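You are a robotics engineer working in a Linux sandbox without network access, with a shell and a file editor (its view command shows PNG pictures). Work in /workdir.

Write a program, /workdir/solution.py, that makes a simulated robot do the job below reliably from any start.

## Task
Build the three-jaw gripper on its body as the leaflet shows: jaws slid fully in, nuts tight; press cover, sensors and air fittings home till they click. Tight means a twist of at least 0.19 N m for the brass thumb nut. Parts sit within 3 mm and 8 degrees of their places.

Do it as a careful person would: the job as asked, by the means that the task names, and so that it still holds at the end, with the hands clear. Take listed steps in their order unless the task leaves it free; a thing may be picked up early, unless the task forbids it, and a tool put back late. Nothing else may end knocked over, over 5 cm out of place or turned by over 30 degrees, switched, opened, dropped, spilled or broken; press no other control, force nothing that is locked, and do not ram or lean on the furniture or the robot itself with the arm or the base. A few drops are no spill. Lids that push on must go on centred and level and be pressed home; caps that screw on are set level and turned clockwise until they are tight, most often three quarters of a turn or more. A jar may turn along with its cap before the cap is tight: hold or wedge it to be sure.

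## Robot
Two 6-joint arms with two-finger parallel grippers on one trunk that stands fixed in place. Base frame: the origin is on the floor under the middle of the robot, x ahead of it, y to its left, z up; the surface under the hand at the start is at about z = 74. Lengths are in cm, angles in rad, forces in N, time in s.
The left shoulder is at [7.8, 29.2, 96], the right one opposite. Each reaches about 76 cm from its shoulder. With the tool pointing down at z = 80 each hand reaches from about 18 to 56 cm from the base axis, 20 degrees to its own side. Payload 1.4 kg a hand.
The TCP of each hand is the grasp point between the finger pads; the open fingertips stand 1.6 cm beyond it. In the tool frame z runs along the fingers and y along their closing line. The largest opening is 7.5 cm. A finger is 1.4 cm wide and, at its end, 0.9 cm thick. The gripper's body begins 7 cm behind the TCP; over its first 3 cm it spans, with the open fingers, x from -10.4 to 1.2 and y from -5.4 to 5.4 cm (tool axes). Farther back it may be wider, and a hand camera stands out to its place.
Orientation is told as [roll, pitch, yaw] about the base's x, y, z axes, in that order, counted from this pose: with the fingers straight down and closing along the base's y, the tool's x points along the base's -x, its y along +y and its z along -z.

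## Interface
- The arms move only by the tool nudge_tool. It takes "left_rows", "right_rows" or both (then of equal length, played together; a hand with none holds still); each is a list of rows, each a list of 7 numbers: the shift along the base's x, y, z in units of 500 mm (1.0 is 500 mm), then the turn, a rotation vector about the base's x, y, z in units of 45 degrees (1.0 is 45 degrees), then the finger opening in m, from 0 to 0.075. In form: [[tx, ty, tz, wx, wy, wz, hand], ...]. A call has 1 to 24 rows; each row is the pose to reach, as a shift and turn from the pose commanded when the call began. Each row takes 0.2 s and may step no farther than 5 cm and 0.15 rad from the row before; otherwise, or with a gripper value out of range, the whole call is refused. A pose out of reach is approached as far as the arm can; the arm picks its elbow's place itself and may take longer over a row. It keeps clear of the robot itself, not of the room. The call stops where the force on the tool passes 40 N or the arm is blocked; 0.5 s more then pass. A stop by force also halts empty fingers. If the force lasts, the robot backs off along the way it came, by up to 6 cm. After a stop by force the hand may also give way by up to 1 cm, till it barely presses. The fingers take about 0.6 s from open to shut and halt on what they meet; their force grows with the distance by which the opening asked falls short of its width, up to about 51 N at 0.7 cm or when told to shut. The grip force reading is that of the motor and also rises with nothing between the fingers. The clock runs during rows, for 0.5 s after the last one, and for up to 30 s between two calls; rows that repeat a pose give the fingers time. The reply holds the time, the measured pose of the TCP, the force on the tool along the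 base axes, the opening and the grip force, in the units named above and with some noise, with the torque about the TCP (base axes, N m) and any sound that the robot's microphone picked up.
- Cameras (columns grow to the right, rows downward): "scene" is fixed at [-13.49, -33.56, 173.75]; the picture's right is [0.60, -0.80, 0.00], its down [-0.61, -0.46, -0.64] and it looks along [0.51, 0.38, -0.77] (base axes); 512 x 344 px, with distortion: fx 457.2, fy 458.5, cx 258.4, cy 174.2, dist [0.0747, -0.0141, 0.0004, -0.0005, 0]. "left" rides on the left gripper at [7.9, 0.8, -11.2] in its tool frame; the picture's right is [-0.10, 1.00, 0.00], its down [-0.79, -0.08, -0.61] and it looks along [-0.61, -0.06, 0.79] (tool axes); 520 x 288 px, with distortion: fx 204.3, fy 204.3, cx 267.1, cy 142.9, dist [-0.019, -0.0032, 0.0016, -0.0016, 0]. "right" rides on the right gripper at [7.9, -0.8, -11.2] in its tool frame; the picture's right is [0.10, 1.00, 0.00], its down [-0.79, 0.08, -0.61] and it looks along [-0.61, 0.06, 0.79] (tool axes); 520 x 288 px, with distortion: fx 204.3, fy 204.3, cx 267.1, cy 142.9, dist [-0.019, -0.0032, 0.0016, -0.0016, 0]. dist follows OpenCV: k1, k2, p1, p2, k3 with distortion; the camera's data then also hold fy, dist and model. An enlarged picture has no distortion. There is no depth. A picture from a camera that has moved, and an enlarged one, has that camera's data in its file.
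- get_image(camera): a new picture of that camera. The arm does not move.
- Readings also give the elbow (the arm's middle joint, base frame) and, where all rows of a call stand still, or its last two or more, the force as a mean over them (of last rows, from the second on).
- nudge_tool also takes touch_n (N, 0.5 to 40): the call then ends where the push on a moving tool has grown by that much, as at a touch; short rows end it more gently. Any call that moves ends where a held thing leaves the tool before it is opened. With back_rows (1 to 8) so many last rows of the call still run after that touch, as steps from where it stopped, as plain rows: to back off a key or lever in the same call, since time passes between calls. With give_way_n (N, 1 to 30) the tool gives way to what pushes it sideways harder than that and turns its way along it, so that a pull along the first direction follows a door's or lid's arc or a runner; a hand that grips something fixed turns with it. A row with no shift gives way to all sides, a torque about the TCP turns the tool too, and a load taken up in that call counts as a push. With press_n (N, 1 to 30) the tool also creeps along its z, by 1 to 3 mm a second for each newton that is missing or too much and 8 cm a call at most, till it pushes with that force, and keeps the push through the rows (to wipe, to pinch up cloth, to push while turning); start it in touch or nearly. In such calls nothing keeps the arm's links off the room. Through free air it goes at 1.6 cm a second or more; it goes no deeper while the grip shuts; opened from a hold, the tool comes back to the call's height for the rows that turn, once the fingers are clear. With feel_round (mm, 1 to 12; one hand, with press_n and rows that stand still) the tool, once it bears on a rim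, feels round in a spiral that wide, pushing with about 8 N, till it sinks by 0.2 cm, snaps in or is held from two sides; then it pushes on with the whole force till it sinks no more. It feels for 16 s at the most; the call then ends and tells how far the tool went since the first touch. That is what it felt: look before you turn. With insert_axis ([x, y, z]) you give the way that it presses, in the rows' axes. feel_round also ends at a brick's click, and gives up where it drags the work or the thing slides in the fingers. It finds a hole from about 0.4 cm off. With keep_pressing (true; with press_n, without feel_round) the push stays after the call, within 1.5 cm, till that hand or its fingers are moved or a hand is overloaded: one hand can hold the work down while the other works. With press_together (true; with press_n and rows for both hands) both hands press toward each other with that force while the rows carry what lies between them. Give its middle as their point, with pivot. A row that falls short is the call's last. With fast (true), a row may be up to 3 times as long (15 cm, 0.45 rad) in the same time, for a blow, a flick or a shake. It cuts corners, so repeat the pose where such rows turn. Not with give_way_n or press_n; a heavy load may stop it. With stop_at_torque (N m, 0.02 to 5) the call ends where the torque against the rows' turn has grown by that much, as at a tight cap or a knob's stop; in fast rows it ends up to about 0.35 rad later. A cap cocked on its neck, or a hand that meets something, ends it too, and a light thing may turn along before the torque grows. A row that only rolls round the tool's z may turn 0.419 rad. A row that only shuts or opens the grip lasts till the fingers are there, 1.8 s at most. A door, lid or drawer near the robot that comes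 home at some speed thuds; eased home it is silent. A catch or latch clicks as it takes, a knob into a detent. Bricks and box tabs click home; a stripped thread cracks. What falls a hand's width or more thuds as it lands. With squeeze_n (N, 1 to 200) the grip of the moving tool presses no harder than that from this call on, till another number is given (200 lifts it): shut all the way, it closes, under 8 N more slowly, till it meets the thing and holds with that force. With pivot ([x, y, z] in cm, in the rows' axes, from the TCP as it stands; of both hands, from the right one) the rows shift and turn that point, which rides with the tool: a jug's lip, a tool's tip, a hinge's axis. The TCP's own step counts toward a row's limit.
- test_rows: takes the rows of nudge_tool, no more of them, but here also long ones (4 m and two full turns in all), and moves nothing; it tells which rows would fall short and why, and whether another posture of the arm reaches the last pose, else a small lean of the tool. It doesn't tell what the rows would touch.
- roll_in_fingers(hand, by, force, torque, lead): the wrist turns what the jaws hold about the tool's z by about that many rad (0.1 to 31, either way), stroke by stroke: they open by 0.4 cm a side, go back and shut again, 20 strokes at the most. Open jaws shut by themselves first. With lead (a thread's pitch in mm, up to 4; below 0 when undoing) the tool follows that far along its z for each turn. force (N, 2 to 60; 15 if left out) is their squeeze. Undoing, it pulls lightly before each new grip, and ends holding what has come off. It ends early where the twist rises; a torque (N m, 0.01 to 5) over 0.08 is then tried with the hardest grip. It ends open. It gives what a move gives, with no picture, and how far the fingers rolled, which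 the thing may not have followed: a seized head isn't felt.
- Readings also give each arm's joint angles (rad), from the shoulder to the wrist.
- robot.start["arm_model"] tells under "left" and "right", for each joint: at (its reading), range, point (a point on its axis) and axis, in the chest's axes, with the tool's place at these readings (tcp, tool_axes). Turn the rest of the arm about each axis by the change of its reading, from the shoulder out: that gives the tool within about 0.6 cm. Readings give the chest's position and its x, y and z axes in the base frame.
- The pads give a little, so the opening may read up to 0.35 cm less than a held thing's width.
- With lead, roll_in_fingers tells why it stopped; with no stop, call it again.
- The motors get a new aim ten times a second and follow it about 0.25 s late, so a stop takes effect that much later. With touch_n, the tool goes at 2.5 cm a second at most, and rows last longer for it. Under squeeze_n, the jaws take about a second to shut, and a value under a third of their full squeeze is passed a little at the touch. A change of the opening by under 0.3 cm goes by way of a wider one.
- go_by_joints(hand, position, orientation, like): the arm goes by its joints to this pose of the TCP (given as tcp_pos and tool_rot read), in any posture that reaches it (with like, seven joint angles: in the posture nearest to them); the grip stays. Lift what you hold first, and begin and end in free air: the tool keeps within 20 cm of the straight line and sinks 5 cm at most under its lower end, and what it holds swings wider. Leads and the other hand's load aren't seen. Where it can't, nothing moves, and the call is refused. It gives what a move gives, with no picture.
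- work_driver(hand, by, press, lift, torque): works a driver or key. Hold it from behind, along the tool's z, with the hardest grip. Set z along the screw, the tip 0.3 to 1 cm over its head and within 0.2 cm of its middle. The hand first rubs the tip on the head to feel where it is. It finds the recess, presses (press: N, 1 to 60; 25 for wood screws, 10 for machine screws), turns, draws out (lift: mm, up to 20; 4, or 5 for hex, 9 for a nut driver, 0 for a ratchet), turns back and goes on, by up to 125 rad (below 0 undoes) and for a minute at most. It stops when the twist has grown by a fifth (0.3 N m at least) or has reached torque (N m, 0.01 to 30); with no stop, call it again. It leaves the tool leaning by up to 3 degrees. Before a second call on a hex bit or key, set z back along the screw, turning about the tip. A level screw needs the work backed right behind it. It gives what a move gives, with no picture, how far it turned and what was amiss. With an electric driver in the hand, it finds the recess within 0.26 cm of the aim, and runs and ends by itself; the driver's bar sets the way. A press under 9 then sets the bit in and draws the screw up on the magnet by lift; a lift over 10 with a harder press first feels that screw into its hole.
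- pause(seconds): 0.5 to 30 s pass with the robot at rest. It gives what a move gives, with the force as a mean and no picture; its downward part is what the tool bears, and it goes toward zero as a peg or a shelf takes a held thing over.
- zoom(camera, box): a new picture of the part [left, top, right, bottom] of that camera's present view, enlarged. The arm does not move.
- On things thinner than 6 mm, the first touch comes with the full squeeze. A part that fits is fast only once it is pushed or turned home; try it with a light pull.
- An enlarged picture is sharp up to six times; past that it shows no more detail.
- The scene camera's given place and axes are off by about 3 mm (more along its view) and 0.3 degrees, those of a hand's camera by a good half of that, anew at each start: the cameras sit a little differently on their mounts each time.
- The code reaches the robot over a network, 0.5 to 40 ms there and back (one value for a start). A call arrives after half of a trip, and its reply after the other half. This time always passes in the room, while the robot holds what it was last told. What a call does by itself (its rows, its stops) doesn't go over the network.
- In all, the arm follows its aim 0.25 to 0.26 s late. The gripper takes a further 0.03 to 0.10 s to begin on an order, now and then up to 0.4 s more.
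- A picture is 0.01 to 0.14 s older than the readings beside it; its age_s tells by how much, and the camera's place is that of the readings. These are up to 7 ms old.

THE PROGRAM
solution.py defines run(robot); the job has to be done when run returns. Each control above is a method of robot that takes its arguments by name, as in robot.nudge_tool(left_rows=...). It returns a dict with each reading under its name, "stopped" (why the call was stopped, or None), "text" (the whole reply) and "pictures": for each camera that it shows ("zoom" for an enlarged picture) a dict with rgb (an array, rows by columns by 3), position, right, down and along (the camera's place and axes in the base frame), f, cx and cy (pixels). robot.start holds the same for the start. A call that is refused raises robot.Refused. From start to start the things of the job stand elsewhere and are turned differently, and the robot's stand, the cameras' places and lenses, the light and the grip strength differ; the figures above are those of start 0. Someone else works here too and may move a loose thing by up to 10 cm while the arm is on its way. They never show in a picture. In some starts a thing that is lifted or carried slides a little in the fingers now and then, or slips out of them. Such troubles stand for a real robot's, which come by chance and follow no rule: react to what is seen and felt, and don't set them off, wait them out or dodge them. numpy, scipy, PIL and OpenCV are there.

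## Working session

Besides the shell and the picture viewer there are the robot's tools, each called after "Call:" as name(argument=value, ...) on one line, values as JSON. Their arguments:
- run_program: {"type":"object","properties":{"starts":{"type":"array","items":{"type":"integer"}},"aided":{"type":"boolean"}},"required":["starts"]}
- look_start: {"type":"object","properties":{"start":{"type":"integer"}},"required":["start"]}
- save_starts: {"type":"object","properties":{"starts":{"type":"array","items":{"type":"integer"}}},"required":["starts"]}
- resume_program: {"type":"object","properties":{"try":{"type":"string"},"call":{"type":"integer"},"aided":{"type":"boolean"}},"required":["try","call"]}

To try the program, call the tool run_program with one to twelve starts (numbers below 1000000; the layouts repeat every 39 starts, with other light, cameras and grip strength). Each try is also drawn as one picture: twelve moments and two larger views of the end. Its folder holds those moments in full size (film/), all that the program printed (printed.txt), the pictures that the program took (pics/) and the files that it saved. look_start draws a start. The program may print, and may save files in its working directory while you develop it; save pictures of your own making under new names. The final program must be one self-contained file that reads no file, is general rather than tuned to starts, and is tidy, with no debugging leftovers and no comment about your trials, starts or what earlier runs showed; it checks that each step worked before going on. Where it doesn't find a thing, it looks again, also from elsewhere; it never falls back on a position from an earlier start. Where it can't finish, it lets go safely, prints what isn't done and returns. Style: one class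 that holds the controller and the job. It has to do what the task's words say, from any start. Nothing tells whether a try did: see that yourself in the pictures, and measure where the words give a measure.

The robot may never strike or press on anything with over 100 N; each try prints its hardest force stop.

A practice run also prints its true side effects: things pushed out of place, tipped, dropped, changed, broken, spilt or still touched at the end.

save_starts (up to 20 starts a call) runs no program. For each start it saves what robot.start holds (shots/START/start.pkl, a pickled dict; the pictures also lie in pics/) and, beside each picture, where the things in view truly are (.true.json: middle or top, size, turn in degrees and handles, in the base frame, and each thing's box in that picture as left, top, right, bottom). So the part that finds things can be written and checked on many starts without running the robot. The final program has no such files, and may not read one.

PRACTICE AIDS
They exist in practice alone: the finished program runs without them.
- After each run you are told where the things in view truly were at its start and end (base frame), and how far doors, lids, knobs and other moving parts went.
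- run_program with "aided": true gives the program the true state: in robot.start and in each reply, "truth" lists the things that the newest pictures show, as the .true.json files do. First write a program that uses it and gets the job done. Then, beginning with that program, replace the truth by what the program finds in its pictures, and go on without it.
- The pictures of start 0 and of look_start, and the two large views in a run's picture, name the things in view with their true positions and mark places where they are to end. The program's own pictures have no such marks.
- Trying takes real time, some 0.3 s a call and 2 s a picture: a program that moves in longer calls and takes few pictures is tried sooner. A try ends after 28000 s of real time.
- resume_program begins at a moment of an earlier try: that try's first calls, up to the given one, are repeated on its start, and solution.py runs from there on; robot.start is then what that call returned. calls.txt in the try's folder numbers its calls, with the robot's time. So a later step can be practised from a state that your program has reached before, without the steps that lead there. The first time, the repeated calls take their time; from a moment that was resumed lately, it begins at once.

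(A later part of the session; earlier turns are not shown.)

```bash
cd /workdir; cat src/g_skills.py
```

```text
    # ---- seeing the work

    def stack(self, slot):
        return [part for part in self.built if slot is not None and part.goal.slot == slot]

    def find_stack(self, view, B, stack):
        """The pose of a jaw with what is on it, which may have slid out of its slot a little."""
        foot, shift = stack[0].goal.seat, B @ inv(self.body)
        shape = mesh([s for p in stack for s in placed(p.kind.shape.solids, inv(foot) @ p.goal.seat)])
        others = [(BODY, B)] + [(p.kind.shape, shift @ p.T) for p in self.loose + self.built if p not in stack]
        last = (inv(self.body @ foot) @ stack[0].T)[0, 3]
        T, support = B @ foot, 0.0
        for out in sorted(np.arange(0, 3.3, 0.25), key=lambda x: abs(x - last)):
            fit = track(view, shape, B @ foot @ pose((out, 0, 0)), (0.3, 0.06, 0.04, 0.005, 0.005, 0.015), others,
                        (6, 4, 3, 2), 3)
            T, support = max((T, support), fit, key=lambda f: f[1])
            if support > 0.7 and abs(out - last) > 0.25:
                break
        self.show(view, "stack", [(shape, T)], support, twist(inv(B @ foot) @ T))
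        if support < 0.25:
            raise Trouble("a jaw is not seen well")
        for part in stack:
            part.T = inv(shift) @ T @ inv(foot) @ part.goal.seat
        return T

    def sight(self, arm, goal):
        """Looks at a goal. Returns the view, and the body's and the seat's pose as this view has them."""
        marks = [apply(goal.seat, (0, 0, 0)), apply(goal.seat, (0, 0, goal.entry))]
        marks += [BODY_TOP * UP] * (goal.slot is not None)
        view = self.look(arm, apply(self.body, np.array(marks)), 3.5)
        stack = self.stack(goal.slot)
        firm = [part for part in self.built if part.goal.done and part not in stack]
        work = mesh(BODY.solids + [s for p in firm for s in placed(p.kind.shape.solids, inv(self.body) @ p.T)])
        others = [(p.kind.shape, p.T) for p in self.loose + self.built if p not in firm]
        fits = [track(view, work, T, (0.3, 0.3, 0.3, 0.01, 0.01, 0.01), others, (8, 5, 3, 2, 2), prior=self.body)
                for T in [self.body] + slide(view, work, [self.body], 40, others)]
        B, support = max(fits, key=lambda fit: fit[1] - 0.1 * norm(fit[0][:3, 3] - self.body[:3, 3]))
        self.show(view, "body", [(work, B)], support, twist(inv(self.body) @ B))
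        if support < 0.25 + 0.3 * min(norm(B[:3, 3] - self.body[:3, 3]), 0.45):
            raise Trouble("the body is not seen well")
        below = [part for part in stack if part.goal is not goal]
        if not below:
            return view, B, B @ goal.seat
        return view, B, self.find_stack(view, B, below) @ inv(below[0].goal.seat) @ goal.seat

    def colour_agrees(self, view, kind, T):
        """Whether the colours bear out a part at this pose, for an empty seat has edges much like its part's."""
        mine = paint(view, [(kind.shape, T)], [kind.colour]) > paint(view, view.covers)
        shares = {colour: likeness[mine].sum() / (mine.sum() + 1) for colour, likeness in self.colours(view).items()}
        self.log("colour", kind.name, float(shares["red" if kind is PISTON else kind.colour]))
        if kind is PISTON:
            return shares[RING.colour] < 0.1
        return kind.colour == "grey" or shares[kind.colour] > (0.08 if kind in (RING, SLEEVE, NUT) else 0.4)

    def locate(self, arm, part):
        """Finds a part that has been put in. Returns its pose as the view has it, and its twist from its seat."""
        goal, shape = part.goal, part.kind.shape
        view, B, seat = self.sight(arm, goal)
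        others = [(other, B @ inv(self.body) @ T) for other, T in self.things(part)]
        shifts = [(x, 0, 0) for x in np.arange(0, 4.1, 0.4)] if part.kind is JAW else [
            (0, 0, z) for z in np.arange(0, goal.entry + 0.1, 0.35)]
        fits = [track(view, shape, T, (0.15, 0.15, 0.2, 0.04, 0.04, 0.08), others, (8, 5, 3, 2, 2), 3)
                for T in seat @ pose(shifts)]
        if part.kind is RING and max(support for _, support in fits) < 0.55:
            fits += [track(view, shape, seat @ lift(2.0) @ about(2, yaw) @ about(1, tilt) @ pose(-shape.middle),
                           (0.2, 0.2, 0.3, 0.15, 0.15, 0.08), others, (10, 8, 5, 3, 2, 2), 3)
                     for yaw, tilt in product(np.arange(24) * np.pi / 12, (0.6, 0.9, 1.1, 1.3, 1.5))]
        T, support = max(fits, key=lambda fit: fit[1] - 0.03 * norm(fit[0][:3, 3] - seat[:3, 3]))
        miss = twist(inv(seat) @ T) * (1, 1, 1, 1, 1, not part.kind.axial)
        self.show(view, "done", [(shape, T)], part.kind.name, support, miss)
        if support < 0.35 or not self.colour_agrees(view, part.kind, T):
            return None, None
        part.T = self.body @ inv(B) @ T
        return T, miss

    def view_of(self, goal, turn):
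        """Brings a camera to see a goal; each turn gives another view. Returns the arm."""
        middle = apply(self.body @ goal.seat, (0, 0, 1.0))
        choices = [(abs(q[5] - 0.7 * (-1) ** turn * (turn > 0)) + 0.05 * norm(middle - arm.base), arm, X)
                   for arm in self.arms for away in (18, 21, 24)
                   for X, q in zip(*self.viewpoints(arm, middle, away, (0.2, 0.35, 0.5)))]
        if not choices:
            raise Trouble(f"no view of the {goal.kind.name}")
        _, arm, X = min(choices, key=lambda choice: choice[0])
        self.travel(arm, X)
        return arm

    # ---- putting parts in

    def line_up(self, arm, goal, over):
        """Measures the held part and its seat, and comes to rest with the part at this pose from the seat."""
        self.measure_held(arm)
        seat = self.sight(arm, goal)[2]
        self.carry(arm, seat @ over, speed=6, shake=1.0)
        self.measure_held(arm)
        return self.sight(arm, goal)[2]

    def view_error(self, arm, seat, sunk):
        """A camera errs mostly along its view. Tells where to aim across the seat, if the held part seems to have
        sunk this far into what it stands on, and which way the view runs."""
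        ray = seat[:3, :3].T @ arm.tool[:3, :3] @ unit(PAD - CAMERA)
        return 0.6 * np.clip(sunk + 0.08, -0.45, 0.3) * ray[:2] / min(ray[2], -0.35), unit(ray[:2])

    def dips(self, arm, goal):
        """Dips the held part at its hole or stud again and again, each time allowing for the last miss.

        Whenever it may have entered, this yields the seat and the pose that the part was aimed at."""
        for steps in ([(0, 0), (0, 0), (0.15, 0), (-0.15, 0)], [(0, 0), (0, 0.13), (0, -0.13), (0.28, 0)],
                      [(0, 0), (0.14, 0.14), (0.14, -0.14), (-0.28, 0)]):
            seat, shift, sunk = self.line_up(arm, goal, lift(goal.entry + 0.8)), np.zeros(3), -0.08
            for along, across in steps:
                middle, (x, y) = self.view_error(arm, seat, sunk)
                mouth = seat @ pose((*(middle + (along * x - across * y, along * y + across * x)), goal.entry))
                for _ in range(3):
                    self.carry(arm, mouth @ pose(shift + 0.7 * UP), mouth @ pose(shift - 0.7 * UP), speed=1.5)
                    *miss, sunk = self.off(arm, mouth)
                    self.log("dip", (along, across), np.r_[middle, miss, sunk])
                    if sunk < (-0.12 if goal.kind is NUT else -0.34) or norm(miss) < 0.09:
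                        yield seat, mouth @ pose(shift - 0.7 * UP)
                    if norm(miss) < 0.09:
                        break
                    shift[:2] -= 0.6 * np.clip(miss, -0.4, 0.4)
            self.carry(arm, seat @ lift(goal.entry + 2.0), speed=4)
        raise Trouble(f"the {goal.kind.name} does not go in")

    def enter_hole(self, arm, goal, push, depth):
        """Finds the hole or stud, so that the held part sinks this deep under this push. Returns the seat."""
        for seat, aim in self.dips(arm, goal):
            self.carry(arm, aim @ lift(min(0.35 - depth, -0.15)), speed=1.5, force=-push * UP)
            self.log("probe", self.off(arm, seat @ lift(goal.entry)))
            if self.off(arm, seat)[2] < goal.entry - depth:
                return seat

    def lower_in(self, arm, goal):
        """Lowers the held part into the bore or onto a stud, and lets it go."""
        seat = self.enter_hole(arm, goal, *((0.0, 0.36) if goal.kind is RING else (1.0, 0.7)))
        force = seat[:3, :3] @ (-0.5 * (goal.slot is not None), 0, -1.5)
        for k in range(9):
            height = self.off(arm, seat)[2]
            if height < goal.release + 0.05:
                break
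            lower = seat @ lift(max(height - 1.5, goal.release - 0.1))
            self.carry(arm, lower, speed=2, force=force, shake=0.5 * (k > 3))
            self.log("lower", self.off(arm, seat))
        if self.off(arm, seat)[2] > goal.release + 0.6:
            raise Trouble(f"the {goal.kind.name} sticks on its way down")
        self.relax(arm)
        self.let_go(arm)

    def press_in(self, arm, goal):
        """Presses the held part in, harder and harder, till it clicks."""
        self.clicked = False
        seat = self.enter_hole(arm, goal, *((1.0, 0.55) if goal.kind is COVER else (6.0, 0.68)))
        for push in (4, 7, 10, 14, 18, 22, 25)[goal.kind is not COVER:]:
            if self.clicked:
                break
            self.carry(arm, seat @ lift(max(self.off(arm, seat)[2] - 0.3, 0)), speed=2, force=-push * UP)
            self.log("press", push, self.off(arm, seat))
        if not self.clicked:
            raise Trouble(f"the {goal.kind.name} does not click")
        goal.clicked = True
        self.relax(arm)
        self.let_go(arm)

    def push_jaw(self, arm, seat):
        """Slides the held jaw on till it is home. The push is aimed at its foot, so that it doesn't tilt and jam.
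        Returns how far out it then seems."""
        inward = -seat[:3, 0]
        for k in range(8):
            out = self.off(arm, seat)[0]
            last = out < 0.9
            self.carry(arm, seat @ pose((max(out - 1.5, 0), 0, 0)), speed=1.5, force=inward * (3 if last else 2),
                       shake=0.6 * (last or k > 3))
            self.log("push", self.off(arm, seat), twist(inv(seat) @ arm.tool @ arm.held.T)[3:])
            if last and self.off(arm, seat)[0] < 0.1:
                break
        for push in (1.5, 0.5):
            self.move(arm, arm.tool, force=push * inward)
        return self.off(arm, seat)[0]

    def shove(self, arm, seat, force, shake=0.6):
        """Pushes the held jaw from where it is. Returns how far out its nose then seems."""
        ahead = seat @ pose(self.off(arm, seat) - (0.1, 0, 0))
        self.carry(arm, ahead, speed=1.5, force=seat[:3, :3] @ force, shake=shake)
        self.log("shove", force, self.off(arm, seat, NOSE), twist(inv(seat) @ arm.tool @ arm.held.T)[3:])
        return self.off(arm, seat, NOSE)[0]

    def find_slot(self, arm, seat, asides):
        """Feels with the held jaw's nose for the body's face, down it for the ledge, and along that for the slot.
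        Tells whether the nose is in."""
        self.carry(arm, seat @ pose((MOUTH, 0, 0.45)), seat @ pose((FACE - 0.6, 0, 0.45)), speed=1.5)
        face = max(self.off(arm, seat, NOSE)[0], FACE - 0.4)
        self.carry(arm, seat @ pose((face - 0.3, 0, -0.5)), speed=1.5, force=seat[:3, :3] @ (-0.5, 0, -1.5))
        _, _, ledge = self.off(arm, seat, NOSE)
        middle, shift, tried = self.view_error(arm, seat, ledge)[0][1], 0.0, []
        self.log("land", face, self.off(arm, seat, NOSE), middle)
        if not -0.75 < ledge < 0.6:
            return False
        entered = face - 0.55  # a push on the face itself bends the arm by less than this
        for aside in middle + np.copysign(1, middle) * np.array(asides):
            if any(abs(aside - y) < 0.1 for y in tried):
                continue
            for _ in range(3):
                out, y, _ = self.off(arm, seat, NOSE)
                if abs(y - aside) < 0.09 or out < entered:
                    break
                spot = seat @ pose((face + 0.3, aside + shift, ledge))
                self.carry(arm, spot @ lift(0.6), spot @ pose((-0.3, 0, 0.3)), spot @ pose((-0.6, 0, -0.4)), speed=1.5)
                shift -= 0.6 * np.clip(self.off(arm, seat, NOSE)[1] - aside, -0.4, 0.4)
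                self.log("hop", aside, self.off(arm, seat, NOSE))
            if self.shove(arm, seat, (-4, 0, -2.5)) < entered:
                return True
            tried.append(self.off(arm, seat, NOSE)[1])
        return any(self.shove(arm, seat, (-3, side, -3), 0.8) < entered for side in (2, -2, 3, -3, 4.5, -4.5))

    def slide_in(self, arm, goal):
        """Sets the held jaw's nose in its slot and slides the jaw home."""
        for asides in ((0, 0.22, -0.22, 0.44), (0, 0.2, -0.2, 0.42, -0.42), (0.1, -0.1, 0.32, -0.32, 0.55, -0.55)):
            seat = self.line_up(arm, goal, pose((MOUTH + 0.2, 0, 0.7)))
            if self.find_slot(arm, seat, asides):
                self.measure_held(arm)
                if self.off(arm, seat, NOSE)[0] < FACE - 0.3 and self.push_jaw(arm, seat) < 1.5:
                    self.let_go(arm, 1.0)
                    return
            self.back_out(arm, goal)
        raise Trouble("the jaw does not enter its slot")

    def start_nut(self, arm, goal):
        """Sets the held nut level on its stud, starts it on the thread and lets it go."""
        for seat, _ in self.dips(arm, goal):
            self.measure_held(arm)
            seat = self.sight(arm, goal)[2]
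            miss = self.off(arm, seat)
            self.log("perch", miss)
            across = seat[:3, :2] @ miss[:2] @ arm.tool[:3, 1]
            if abs(across) < 0.14 and norm(miss[:2]) < min(0.2, goal.entry + 0.03 - miss[2]):
                poses = pose(seat[:3, 3]) @ about(2, -np.arange(0, 1.3, 0.2)) @ pose(-seat[:3, 3]) @ arm.tool
                free = np.cumprod(backward(arm, poses)[1] > 0.03).astype(bool)
                self.move(arm, arm.tool, *poses[free], force=seat[:3, :3] @ (-0.5, 0, -2))
                self.relax(arm)
                self.let_go(arm, 1.2, 3.0)
                return

    def back_out(self, arm, goal):
        """Takes the held part out of its slot or hole, or off its stud."""
        seat = self.body @ goal.seat
        self.relax(arm)
        out, _, height = self.off(arm, seat)
        if goal.kind is JAW and height < 1 and out < MOUTH + 0.5:
            self.move(arm, pose((MOUTH + 0.6 - out) * seat[:3, 0]) @ arm.tool, speed=2, force=1.5 * seat[:3, 0])
        self.move(arm, lift(max(goal.entry + 2.5 - height, 0.5)) @ arm.tool, speed=3)

    # ---- finishing what has been put in

    def regrip(self, part):
        """Grips a part that is on the body. Returns the arm."""
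        grips = self.grips(part.kind)
        cost, poses = self.options(part.kind, grips, rise(part.T), 1.2, part)
        a, g = np.unravel_index((cost + grips.dislike).argmin(), cost.shape)
        if not np.isfinite(cost[a, g]):
            raise Trouble(f"the {part.kind.name} cannot be gripped again")
        plan = Rec(arm=self.arms[a], part=part, take=poses[a, g], width=grips.widths[g])
        plan.arm.opening = plan.width + 1.2
        self.travel(plan.arm, lift(5) @ plan.take)
        self.close_on(plan)
        return plan.arm

    def slide_home(self, slot):
        """Grips the topmost part on a jaw and pushes the jaw fully in."""
        stack = self.stack(slot)
        arm = self.regrip(stack[-1])
        width, arm.held = arm.held.width, None
        try:
            view, B, seat = self.sight(arm, stack[0].goal)
            arm.held = Rec(kind=JAW, T=inv(arm.tool) @ self.find_stack(view, B, stack), width=width)
            self.push_jaw(arm, seat)
        except self.faults:
            arm.shunned.append(arm.tool)
            raise
        finally:
            self.let_go(arm, 1.2)
        return arm

    def stroke(self, arm, nut):
        """The longest free clockwise sweep of the tool round a nut, as turns of the tool a tenth of a rad apart."""
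        best, things = [], self.things(nut)
        for pitch in (0.15, 0.0, 0.3, -0.15, 0.45, 0.6, 0.75, -0.3):
            turns = leaning(-np.arange(0, 4 * np.pi, 0.1), pitch)
            poses = tool_at(apply(nut.T, NUT_GRIP) + np.array([[[0, 0, 3]], [[0, 0, 0]]]), turns, PAD)
            free = (backward(arm, poses)[1].min(0) > 0.13) & (self.clearance(None, poses[1], 3.7, things) > 0.5)
            for first, last in np.flatnonzero(np.diff(np.r_[0, free, 0])).reshape(-1, 2):
                best = turns[first:last] if last - first > len(best) + 3 else best
        return best

    def turn_nut(self, arm, poses, inward, pace, idle):
        """One stroke with the nut gripped, in pieces that get short once the twist grows. Idle collects the
        readings of the free turning. Returns how many of the poses were used, and whether the nut is tight."""
        done, twists = 0, [0.0] * 8
        while done < len(poses) - 1:
            piece = poses[done + 1:done + 1 + pace]
            done += len(piece)
            self.move(arm, *piece, force=0.7 * inward - UP)
            reading = (arm.torque + np.cross(arm.tool[:3, 3] - apply(arm.tool, PAD), arm.force) / 100)[2]
            twists.append(reading - np.median(idle))
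            self.log("twist", done, reading, twists[-1]) if twists[-1] > 0.09 else None
            if min(twists[-2:]) > 2 * TIGHT or min(twists[-3:]) > 1.45 * TIGHT or np.median(twists[-8:]) > 1.3 * TIGHT:
                return done, True
            if twists[-1] > 0.1:
                pace = 1
            else:
                idle.append(reading)
                pace = max(pace, 3)
        return done, False

    def tighten(self, nut):
        """Turns a nut down stroke by stroke till it is tight on its sleeve. Returns the arm."""
        arm, turns = max(((arm, self.stroke(arm, nut)) for arm in self.arms),
                         key=lambda choice: len(choice[1]) * (1.0 if choice[0].parked else 1.3))
        self.log("stroke", arm.hand, len(turns), len(turns) and np.degrees(np.arcsin(-turns[0][2, 0])))
        if len(turns) < 5:
            raise Trouble("there is no room to turn a nut")
        inward, idle = -(self.body @ nut.goal.seat)[:3, 0], [0.1] * 3
        arm.opening = 3.7
        self.travel(arm, tool_at(apply(nut.T, NUT_GRIP) + 3 * UP, turns[0], PAD))
        for _ in range(600 // len(turns)):
            T, miss = self.locate(arm, nut)
            if T is None or norm(miss[:2]) > 0.4:
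                raise Trouble("the nut is not seen on its stud")
            poses = tool_at(apply(T, NUT_GRIP), turns, PAD)
            self.reach(arm, poses[0])
            self.pinch(arm, NUT.holds[0][1], NUT)
            done, tight = self.turn_nut(arm, poses, inward, 13 if miss[2] > 0.3 else 3, idle)
            if tight and miss[2] < 0.4:
                for push in (2.5, 1.5, 0.5):
                    self.move(arm, arm.tool, force=push * inward)
                self.let_go(arm, 1.3, 3.0)
                nut.tight = True
                return arm
            if tight:
                self.move(arm, *poses[done::-1])
                done = 0
            self.relax(arm)
            self.grip(arm, 3.7, 2)
            self.move(arm, *poses[done::-1])
        raise Trouble("a nut does not get tight")

    def finish(self, part, arm=None):
        """Checks a part that has been put in and does one thing that it still needs. Returns the arm that did it,
        or None if nothing is left to do."""
        goal, miss = part.goal, None
        for turn in range(3):
            arm = self.view_of(goal, turn) if turn or arm is None else arm
            T, seen = self.locate(arm, part)
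            miss = miss if T is None else seen
            seated = T is not None and norm(miss[:3]) < 0.3 and norm(miss[3:]) < 0.13
            if goal.clicked or seated or T is not None and goal.skill != self.lower_in:
                break
        if miss is None and not goal.clicked:
            self.built.remove(part)
            raise Trouble(f"the {part.kind.name} is not in its place")
        if part.kind is NUT and not part.tight and norm(miss[:2]) < 0.4:
            return self.tighten(part)
        if goal.clicked or part.kind is JAW or part.tight or seated and goal.skill != self.press_in:
            out = (inv(self.body @ goal.seat) @ self.stack(goal.slot)[0].T)[0, 3] if goal.slot is not None else 0.0
            if out > (0.18 if part.kind in (JAW, NUT) else 0.6):
                return self.slide_home(goal.slot)
            part.T = self.body @ goal.seat @ pose((max(out, 0), 0, 0))
            return None
        if part.kind is RING and abs(part.T[2, 2]) < 0.95:
            downhill = unit(part.T[:3, 2] * (1, 1, 0)) * np.sign(part.T[2, 2])
            start = apply(self.body, (BODY_TOP - 0.3) * UP) + 1.25 * downhill
            return self.drag(part, start, -2.6 * downhill - 0.5 * UP)
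        arm = self.regrip(part)
        self.built.remove(part)
        self.put_in(arm, goal, True)
        return arm
```

```bash
cd /workdir; cat src/h_job.py; cat src/b_parts.py; cat tmp/present.py tmp/absent.py; cat dev/droptest.py
```

```text
    # ---- the steps

    def steps(self):
        """The leaflet's steps in their order, each as a list of goals.

        Entry is the height over its seat at which a part meets its hole or stud; it is let go at release."""
        def goals(kind, skill, seats, entry, release=0.0):
            way = [lift(h) for h in (release, (release + entry) / 2, entry + 0.5, entry + 3)]
            if kind is JAW:
                way = pose([(0, 0, 0), (MOUTH / 2, 0, 0), (MOUTH, 0, 0), (MOUTH, 0, 3)])
            if kind is NUT:
                way[1] = way[0] @ about(2, -0.8)
            return [Rec(kind=kind, skill=skill, seat=seat, entry=entry, release=release, way=self.body @ seat @ way,
                        slot=k if kind.count == 3 else None, price=0.0, clicked=False, done=False)
                    for k, seat in enumerate(seats)]

        jaws = about(2, SLOTS) @ pose((STUD_RADIUS, 0, LEDGE))
        return [goals(RING, self.lower_in, [lift(BORE_FLOOR)], BODY_TOP - BORE_FLOOR, 3.0),
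                goals(PISTON, self.lower_in, [lift(BORE_FLOOR + 1.2)], BODY_TOP - BORE_FLOOR - 1.2, 0.15),
                goals(JAW, self.slide_in, jaws, 0.0),
                goals(COVER, self.press_in, [lift(BODY_TOP)], 1.16),
                goals(BLOCK, self.lower_in, jaws @ lift(1.4), STUD_TOP - 1.75),
                goals(SLEEVE, self.lower_in, jaws @ lift(2.83), STUD_TOP - 2.83, 0.4),
                goals(NUT, self.start_nut, jaws @ lift(5.03), STUD_TOP - 5.03, 0.6),
                goals(FITTING, self.press_in, pose([(PORT_X, y, PORT_TOP - 1.3) for y in FITTING_PORTS]), 1.3),
                goals(SENSOR, self.press_in, pose([(PORT_X, y, PORT_TOP - 1.3) for y in SENSOR_PORTS]), 1.3)]

    def put_in(self, arm, goal, again=False):
        """Does the goal's skill with the held part. If that fails, the part is taken out again."""
        try:
            if again:
                self.back_out(arm, goal)
            goal.skill(arm, goal)
        except self.faults:
            arm.shunned.append(arm.tool)
            if self.still_held(arm):
                self.back_out(arm, goal)
            raise
        finally:
            if arm.held is None:
                self.built.append(Rec(kind=goal.kind, T=self.body @ goal.seat, goal=goal, tight=False))

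    def deliver(self, kind, parts, goals):
        """Takes one of the parts and puts it in, or sets it down where it can be gripped better. Failing that,
        it frees a part that cannot be gripped, or else the goal. Returns the arm."""
        plan = self.plan(parts, goals) if parts and goals else None
        self.log("plan", kind.name, plan and (plan.cost, plan.arm.hand, plan.part.T[:3, 3], plan.goal.way[0][:3, 3]))
        if plan is None:
            stuck = [part for part in parts if self.effort(part) == np.inf]
            if stuck:
                return self.pull_clear(stuck[0])
            if parts and goals and goals[0].seat is not None:
                return self.move_away(min(self.loose, key=lambda part: norm((part.T - goals[0].way[0])[:3, 3])))
            raise Trouble(f"no {kind.name} is found that can be gripped and set down")
        plan = self.take(plan)
        self.measure_held(plan.arm)
        if plan.goal.seat is None:
            self.set_down(plan.arm, self.bring(plan.arm, [plan.goal]))
        else:
            self.put_in(plan.arm, self.bring(plan.arm, goals))
        return plan.arm

    def move_away(self, part):
        return self.deliver(part.kind, [part], self.spots(part.kind, part.kind.rests[:2], part))

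    def fetch(self, goals, attempt):
        """Delivers a part to one of the goals. It is sought anew if none is listed, or the list has often misled."""
        kind = goals[0].kind
        if attempt % 5 == 4:
            self.loose = [part for part in self.loose if part.kind is not kind]
        if not any(part.kind is kind for part in self.loose):
            self.survey([kind], 3.0 * (-1) ** attempt * (attempt % 3))
        return self.deliver(kind, [part for part in self.loose if part.kind is kind], goals)

    def effort(self, part):
        """The cost of the best grip on a loose part."""
        grips = self.grips(part.kind)
        return (self.options(part.kind, grips, rise(part.T), 1.2, part)[0] + grips.dislike).min()

    def shut_in(self, part, steps):
        """Whether a loose part will be hard to grip once all that goes before it is built."""
        if norm(part.T[:2, 3] - self.body[:2, 3]) > 15:
            return False
        built, now = self.built, self.effort(part)
        self.built = [Rec(kind=goal.kind, T=self.body @ goal.seat)
                      for goals in steps[:KINDS.index(part.kind)] for goal in goals]
        later, self.built = self.effort(part), built
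        self.log("shut in", part.kind.name, now, later) if later > 1.5 else None
        return later > now + 1.5

    def make_room(self, goals, steps):
        """Moves loose parts away from the body if they stand in the way to these goals, or before they are shut in."""
        way = apply(np.concatenate([goal.way for goal in goals]), goals[0].kind.shape.points)
        for _ in range(4):
            part = next((part for part in self.loose
                         if distance(way, [(part.kind.shape, part.T)]).min() < 1.8 or self.shut_in(part, steps)), None)
            try:
                if part is None:
                    return
                self.move_away(part)
            except self.faults as trouble:
                self.recover(trouble)

    def recover(self, trouble):
        """Frees both hands: what they hold goes to a free spot of the table."""
        print(f"Trouble: {trouble}.")
        self.log("TROUBLE", trouble)
        for arm, attempt in product(self.arms, range(4)):
            try:
                if self.still_held(arm):
                    kind, as_held = arm.held.kind, arm.held.T[2, :3]
                    rests = (kind.rests[:1], kind.rests, resting(kind, as_held))[min(attempt, 2)]
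                    self.set_down(arm, self.bring(arm, self.spots(kind, rests, None, [(0, 0), (1, 0)])))
                    arm.free = True
                elif not arm.parked and not arm.free:
                    self.relax(arm)
                    self.let_go(arm, 0.9 * (arm.opening == 0), np.clip(TRAVEL_HEIGHT - arm.tool[2, 3], 0.5, 5.0))
                    arm.free = True
                    self.scan(arm)
            except self.faults as more:
                print(f"Trouble: {more}.")
                self.log("TROUBLE in recovery", more)

    def do_step(self, goals):
        """Works at a step till all its goals are seen to be met, or it has gone wrong too often."""
        arm, troubles = None, 0
        for _ in range(8 + 8 * len(goals)):
            begun = [part for part in self.built if part.goal in goals and not part.goal.done]
            try:
                if begun:
                    arm = self.finish(begun[0], arm)
                    begun[0].goal.done = arm is None
                else:
                    arm = self.fetch([goal for goal in goals if not goal.done], troubles)
            except self.faults as trouble:
                arm, troubles = None, troubles + 1
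                self.recover(trouble)
            if all(goal.done for goal in goals):
                self.log("STEP DONE", goals[0].kind.name)
                return
        raise Trouble(f"the step with the {goals[0].kind.name} is not done, nor those after it")

    def work(self):
        try:
            self.prepare()
            self.survey(KINDS)
            self.mark_field()
            steps = self.steps()
            for goals in steps:
                self.make_room(goals, steps)
                self.do_step(goals)
            nuts = next(goals for goals in steps if goals[0].kind is NUT)
            for goal in nuts:
                goal.done = False
            self.do_step(nuts)
            print("The gripper is built.")
        except self.faults as trouble:
            self.recover(trouble)
            print(f"Not finished: {trouble}.")
        for arm, _ in product(self.arms, range(2)):
            try:
                if not arm.parked:
                    self.park(arm)
            except self.faults as trouble:
                self.recover(trouble)


def run(robot):
    Assembly(robot).work()
# ------------------------------------------------------------------------------------------------ the parts
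# The body's frame: the origin on the table under the bore, x away from the ports.

PLATE, BORE_FLOOR, LEDGE, BODY_TOP, PORT_TOP = 0.8, 2.2, 4.274, 5.64, 3.24
PORT_X, FITTING_PORTS, SENSOR_PORTS = -7.99, (-1.3, 1.3), (-3.9, 3.9)
SLOTS = np.arange(3) * 2 * np.pi / 3
STUD_RADIUS, STUD_TOP = 3.84, 5.9

BODY = mesh([box(-9.76, 6.55, -7.12, 7.12, 0, PLATE), box(-9.357, -5.847, -5.263, 5.263, PLATE, PORT_TOP),
             lathe([(5.78, PLATE), (5.78, LEDGE), (2.09, LEDGE), (2.09, BORE_FLOOR)], sides=48)]
            + [sector(2.14, 4.99, gap, z0, z1, start) for start in SLOTS
               for gap, z0, z1 in ((1.133, LEDGE, 4.917), (0.747, 4.917, BODY_TOP))]
            + [lathe([(1.1, PORT_TOP), (1.1, PORT_TOP + 0.01), (0.506, PORT_TOP + 0.01), (0.506, PORT_TOP)],
                     "print", (PORT_X, y), tube=True) for y in FITTING_PORTS + SENSOR_PORTS])
RACK = mesh([box(4.6, 8.4, -34, -12.5, 0, 2.2)])
LEAFLET = mesh([loft([[(0, y, 0), (13.5, y, 27.3), (19.4, y, 0)] for y in (-21, 21)], "print",
                     [(9.7 + z / 4, 0, z / 2 + 0.7, 9.7 - z / 4, 21, z / 2 + 0.7, 0) for z in range(0, 28, 2)])])
LEAFLET_RIM = np.vstack([[(0.5 * z - out, y, z) for z, out in lower for y in np.linspace(-19, 19, 9)]
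                         + [(0.5 * z, side * y, z) for z in (2, 5, 8) for y in sides for side in (1, -1)]
                         for lower, sides in (([(0.4, 0), (1, 0)], (17, 19.5, 20.6)),
                                              ([(0, 0.4), (0, 1.2)], (21.5, 22.5, 25)))])
LEAFLET_POSES = pose([(x, y, TABLE) for x in np.arange(55, 83, 0.5) for y in np.arange(-36, 36, 1.0)],
                     np.arange(-0.36, 0.37, 0.04)[:, None, None] * UP)
STAND = mesh([box(-10, 16.6, -44, 44, 72, 85.7), box(-10, 15, -8, 8, 85, 130)]
             + [lathe([(5, 85), (5, 102)], at=base[:2]) for base in ARM_BASE.values()])


def kind(name, count, colour, solids, axial=True):
    return Rec(name=name, count=count, colour=colour, shape=mesh(solids), axial=axial)


RING = kind("ring", 1, "red", [
    lathe([(0.89, 0), (1.84, 0), (1.95, 0.11), (1.95, 1.09), (1.84, 1.2), (0.89, 1.2)], "red", sides=32, tube=True)])
PISTON = kind("piston", 1, "grey", [
    lathe([(1.8, 0), (2.0, 0.3), (2.0, 0.7), (1.32, 0.7), (1.32, 2.1), (0.59, 2.1), (0.59, 3.4)], sides=32)])
JAW = kind("jaw", 3, "grey", [
    box(-2.52, 1.24, -1.05, 1.05, 0, 0.6, nose=(0.27, 0.12)),
    box(-2.52, 1.24, -0.68, 0.68, 0.6, 1.26, nose=(0.2, 0.12)), box(-1.33, 1.23, -0.68, 0.68, 1.26, 1.75),
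    lathe([(0.29, 1.75), (0.29, 5.8), (0.2, STUD_TOP)], sides=16)], False)
COVER = kind("cover", 1, "grey", [
    lathe([(2.3, 0), (2.3, 1.04), (2.22, 1.12), (1.89, 1.12), (1.89, 1.32), (1.81, 1.4)], sides=40)])
BLOCK = kind("block", 3, "blue", [
    box(-1.21, 2.19, -1.1, 1.1, 0.18, 1.36, "blue"), box(1.34, 2.19, -1.1, 1.1, 1.36, 2.31, "blue"),
    box(-1.21, 2.19, -1.1, -0.75, 0, 0.18, "blue"), box(-1.21, 2.19, 0.75, 1.1, 0, 0.18, "blue"),
    lathe([(0.34, 1.36), (0.34, 1.365), (0.33, 1.365), (0.33, 1.36)], "blue", sides=16, tube=True)], False)
SLEEVE = kind("sleeve", 3, "green", [
    lathe([(0.33, 0), (0.93, 0), (1, 0.07), (1, 2.13), (0.93, 2.2), (0.41, 2.2), (0.33, 2.12)], "green", tube=True)])
NUT = kind("nut", 3, "brass", [
    lathe([(0.31, 0), (0.6, 0), (0.6, 0.41), (1.18, 0.41), (1.18, 1.4), (0.31, 1.4)], "brass", tube=True)])
FITTING = kind("fitting", 2, "blue", [
    lathe([(0.42, 0), (0.5, 0.08), (0.5, 1.3), (0.8, 1.3), (0.8, 2.12)]),
    lathe([(0.75, 2.12), (0.75, 3.9), (0.65, 4.0), (0.28, 4.0), (0.28, 3.5)], "blue")])
SENSOR = kind("sensor", 2, "orange", [
    lathe([(0.32, 0), (0.4, 0.08), (0.4, 1.28), (0.65, 1.28), (0.65, 2.1)]),
    lathe([(0.69, 2.1), (0.69, 4.53), (0.61, 4.61)], "orange"), lathe([(0.4, 4.61), (0.4, 5.32), (0.32, 5.4)])])
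KINDS = (RING, PISTON, JAW, COVER, BLOCK, SLEEVE, NUT, FITTING, SENSOR)


def resting(kind, *downs):
    """The part's poses on a level surface, with each of these directions of its own pointing down."""
    turns = [about(0, np.pi) if down[2] == 1 else pose(turn=swing(unit(np.array(down, float)), -UP)) for down in downs]
    return [lift(-apply(T, kind.shape.points)[:, 2].min()) @ T for T in turns]


def releases(kind, rest, height, share):
    """Poses from which a part falls into a rest: this high, and tilted this share of the way to toppling."""
    bulk = kind.shape.hull[:, 3:6].prod(1)
    weight, points = apply(rest, bulk @ kind.shape.hull[:, :3] / bulk.sum()), apply(rest, kind.shape.points)
    feet = (points - weight)[points[:, 2] < 0.12]
    tilts = share * np.arctan2(np.minimum(feet.max(0), -feet.min(0))[1::-1], weight[2])
    turns = [about(axis, sign * tilts[axis]) for axis, sign in ((1, -1), (1, 1), (0, -1), (0, 1)) if tilts[axis] > 0.12]
    turns = turns[:4 if not kind.axial else 1 if abs(rest[2, 2]) > 0.99 else 2] if share else [np.eye(4)]
    poses = [pose(weight) @ turn @ pose(-weight) @ rest for turn in turns]
    return [lift(height - apply(T, kind.shape.points)[:, 2].min()) @ T for T in poses]


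RING.rests = resting(RING, -UP, (1, 0, 0))
PISTON.rests = resting(PISTON, -UP, (0.9, 0, 0.44))
JAW.rests = resting(JAW, -UP, (0, 1, 0.14), (0, -1, 0.14), (1, 0, 0), (-0.9, 0, 0.44))
COVER.rests = resting(COVER, -UP, (1, 0, 0))
BLOCK.rests = resting(BLOCK, -UP, (1, 0, 0), (-1, 0, 0), (0, 1, 0), (0, -1, 0), (-0.35, 0, 0.94))
SLEEVE.rests = resting(SLEEVE, -UP, (1, 0, 0))
NUT.rests = resting(NUT, -UP, (1, 0, 0), UP, (0.58, 0, -0.81))
FITTING.rests = resting(FITTING, -UP, (1, 0, 0.025))
SENSOR.rests = resting(SENSOR, -UP, (1, 0, 0))

# Where a part may be pinched: the pads' point on it, its width there, the turns about its axis (None: any) and the
# fingers' pitches in degrees. The steep ones serve to turn round and stand up a part that has fallen over.
USUAL = (-45, -38, -32, -25, -15, -5, 5, 12, 18, 24, 30, 36, 42, 48, 53, 58, 63)
STEEP = (-144, -132, -120, -108, -95, -82, -70, -62, -54, 72, 84, 96, 108, 120, 132, 144)
FROM_BELOW = (-170, -155, 160, 175)
RING.holds = [((0, 0, 1.15), 3.9, None, USUAL[:7]), ((0.05, 0, 1.27), 3.9, None, (12, 18)),
              ((0.2, 0, 1.38), 3.9, None, (24, 30, 36, 42)), ((0, 0, 1.15), 3.9, None, (55, 63))]
PISTON.holds = [((0, 0, 2.95), 1.18, None, USUAL + STEEP[6:11]), ((0, 0, 1.75), 2.64, None, STEEP + USUAL[:2])]
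JAW.holds = [((0, 0, 2.95), 0.6, None, USUAL), ((0, 0, 4.0), 0.6, None, STEEP + USUAL[:2] + USUAL[-2:])]
COVER.holds = [((0, 0, 0.95), 4.6, None, USUAL), ((-0.4, 0, 1.0), 4.6, None, (45, 48))]
BLOCK.holds = [((0.2, 0, 1.05), 2.2, (0, np.pi), USUAL), ((0.5, 0, 0.7), 2.2, (0, np.pi), STEEP + FROM_BELOW),
               ((0.49, 0, 1.05), 3.4, (np.pi / 2, -np.pi / 2), USUAL + STEEP)]
SLEEVE.holds = [((0, 0, 1.6), 2.0, None, USUAL), ((0, 0, 1.1), 2.0, None, STEEP)]
NUT.holds = [((0, 0, 1.05), 2.4, None, USUAL), ((0, 0, 0.75), 2.4, None, STEEP + FROM_BELOW)]
FITTING.holds = [((0, 0, 3.2), 1.5, None, USUAL + STEEP)]
SENSOR.holds = [((0, 0, 3.9), 1.38, None, USUAL + STEEP), ((0, 0, 2.7), 1.38, None, STEEP[1::2] + (48, -45))]
import sys; sys.path.insert(0,'/workdir/dev')
from harness import *
from multiprocessing import Pool
cv2.setNumThreads(1)
K={k.name:k for k in KINDS}
def job(run):
    s=Assembly.__new__(Assembly); s.table={}; s.loose=[]; out=[]; last=[]
    s.log=lambda *a: last.append(a[-1])
    for l in open(run+'/log.txt'):
        if '_done ' in l or '_scan ' in l:
            p=l.split('] ',1)[1].split(); view,Ts,w=loadview(f'{run}/{p[0]}.pkl')
            s.body,s.leaflet,s.built=w.body,w.leaflet,[Rec(kind=K[n],T=t) for n,t in w.built]
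            if '_scan ' in l:
                t=table_tone(view,s.things())
                if t is not None: s.table[view.name]=t
            elif K[p[1]].colour!='grey' or p[1]=='piston':
                ok=s.colour_agrees(view,K[p[1]],Ts[0]); out.append((p[1],last[-1],ok,run[5:],p[0]))
    return out
res=sum(Pool(2).map(job,sorted(glob.glob('runs/04[367]_start*'))),[])
for k in K:
    R=sorted([r for r in res if r[0]==k],key=lambda r:r[1]*(-1 if k=='piston' else 1))
    if R: print(k,len(R),'rejected',sum(not r[2] for r in R),[(round(r[1],2),r[3],r[4]) for r in R[:3]])
import sys; sys.path.insert(0,'/workdir/dev')
from harness import *
from multiprocessing import Pool
cv2.setNumThreads(1)
K={k.name:k for k in KINDS}
NEXT={'ring':('piston',1.2),'jaw':('block',1.4),'block':('sleeve',1.43),'sleeve':('nut',2.2),'piston':('cover',BODY_TOP-BORE_FLOOR-1.2)}
ENTRY={'piston':BODY_TOP-BORE_FLOOR-1.2,'block':STUD_TOP-1.75,'sleeve':STUD_TOP-2.83,'nut':STUD_TOP-5.03,'cover':1.16}
def share(view,kind,T,others,table):
    mine=paint(view,[(kind.shape,T)],[kind.colour])>0
    pts=apply(T,kind.shape.points)
    tone=table_tone(view,others); tone=table if tone is None else tone
    m=colour_maps(view,tone)[kind.colour]
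    return m[mine].mean() if mine.any() else -1
def job(a):
    run,name,kn,sup,table=a
    view,Ts,w=loadview(f'{run}/{name}.pkl'); T=Ts[0]; kind=K[kn]
    pv,pT,_=loadview(sorted(f for f in glob.glob(f'{run}/v/*_body.pkl') if int(f.split('/')[-1].split('_')[0])<int(name[2:].split('_')[0]))[-1]); B=pT[0]
    sh=B@inv(w.body); others=[(BODY,B)]+[(K[n].shape,sh@t) for n,t in w.built]
    out=[run[5:],name,kn,sup,share(view,kind,T,others,table)]
    if kn in NEXT:
        nk=K[NEXT[kn][0]]; seat=T@lift(NEXT[kn][1])
        fits=[track(view,nk.shape,X,(0.15,0.15,0.2,0.04,0.04,0.08),others,(8,5,3,2,2),3) for X in seat@pose([(0,0,z) for z in np.arange(0,ENTRY[nk.name]+0.1,0.35)])]
        X,s=max(fits,key=lambda f:f[1]-0.03*norm(f[0][:3,3]-seat[:3,3])); miss=twist(inv(seat)@X)*(1,1,1,1,1,not nk.axial)
        out+=[nk.name,s,share(view,nk,X,others,table),bool(norm(miss[:3])<0.3 and norm(miss[3:])<0.13)]
    return out
jobs=[]
for run in sorted(glob.glob('runs/04[67]_start*')):
    tab={}
    for f in sorted(glob.glob(run+'/v/*_scan.pkl'))[:14]:
        v,_,w=loadview(f); t=table_tone(v,[(BODY,w.body),(LEAFLET,w.leaflet)])
        if t is not None: tab[v.name]=t
    seen={}
    for l in open(run+'/log.txt'):
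        if '_done ' in l:
            p=l.split('] ',1)[1].split(); seen[p[1]]=seen.get(p[1],0)+1
            if p[1]!='nut' or seen['nut']%6==1:
                v=pickle.load(open(f'{run}/{p[0]}.pkl','rb'))[0]
                jobs.append((run,p[0],p[1],float(p[2]),tab.get(v['name'],np.array([0.08,-0.25,4.9]))))
res=Pool(4).map(job,jobs); pickle.dump(res,open('tmp/absent.pkl','wb'))
np.set_printoptions(precision=2,suppress=True,linewidth=200)
for k in K:
    P=np.array([r[3:5] for r in res if r[2]==k]); print(k,len(P),'present: support',np.sort(P[:,0])[:6],np.median(P[:,0]).round(2),'colour',np.sort(P[:,1])[:6],np.median(P[:,1]).round(2))
    A=np.array([r[6:9] for r in res if len(r)>5 and r[5]==k],float)
    if len(A): print('   absent: support',np.sort(A[:,0])[-6:],np.median(A[:,0]).round(2),'>=.35:',(A[:,0]>=.35).sum(),'of',len(A),'passes',((A[:,0]>=.35)*A[:,2]).sum(),'colour',np.sort(A[:,1])[-4:])
import sys; sys.path.insert(0,'/workdir/dev')
from harness import *
class T(Dbg):
    def put_in(s,arm,goal,again=False):
        kind=goal.kind
        if kind in s.todo and not again:
            s.todo.remove(kind); back=forward(arm,arm.aim)
            try:
                spots=[p for p in s.spots(kind,kind.rests[:1],None,[(0,0.0)]) if p.T[0,3]>29] 
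                spot=s.bring(arm,spots)
                s.move(arm,pose(arm.tool[:3,3])@about(1,0.0)@pose(-arm.tool[:3,3])@lift(-2)@arm.tool)
                s.log('INJECT drop',kind.name,arm.tool[:3,3]); s.grip(arm,arm.held.width+1.5,2)
                s.move(arm,lift(5)@arm.tool); s.grip(arm,0,2); s.travel(arm,back)
            except s.faults as t: s.log('INJECT failed',t); raise
        super().put_in(arm,goal,again)
def run(robot):
    s=T(robot); s.todo=[PISTON,JAW,BLOCK,SLEEVE,NUT,FITTING]
    try: s.work()
    except Exception: traceback.print_exc(file=sys.stdout)
    s.close()
```

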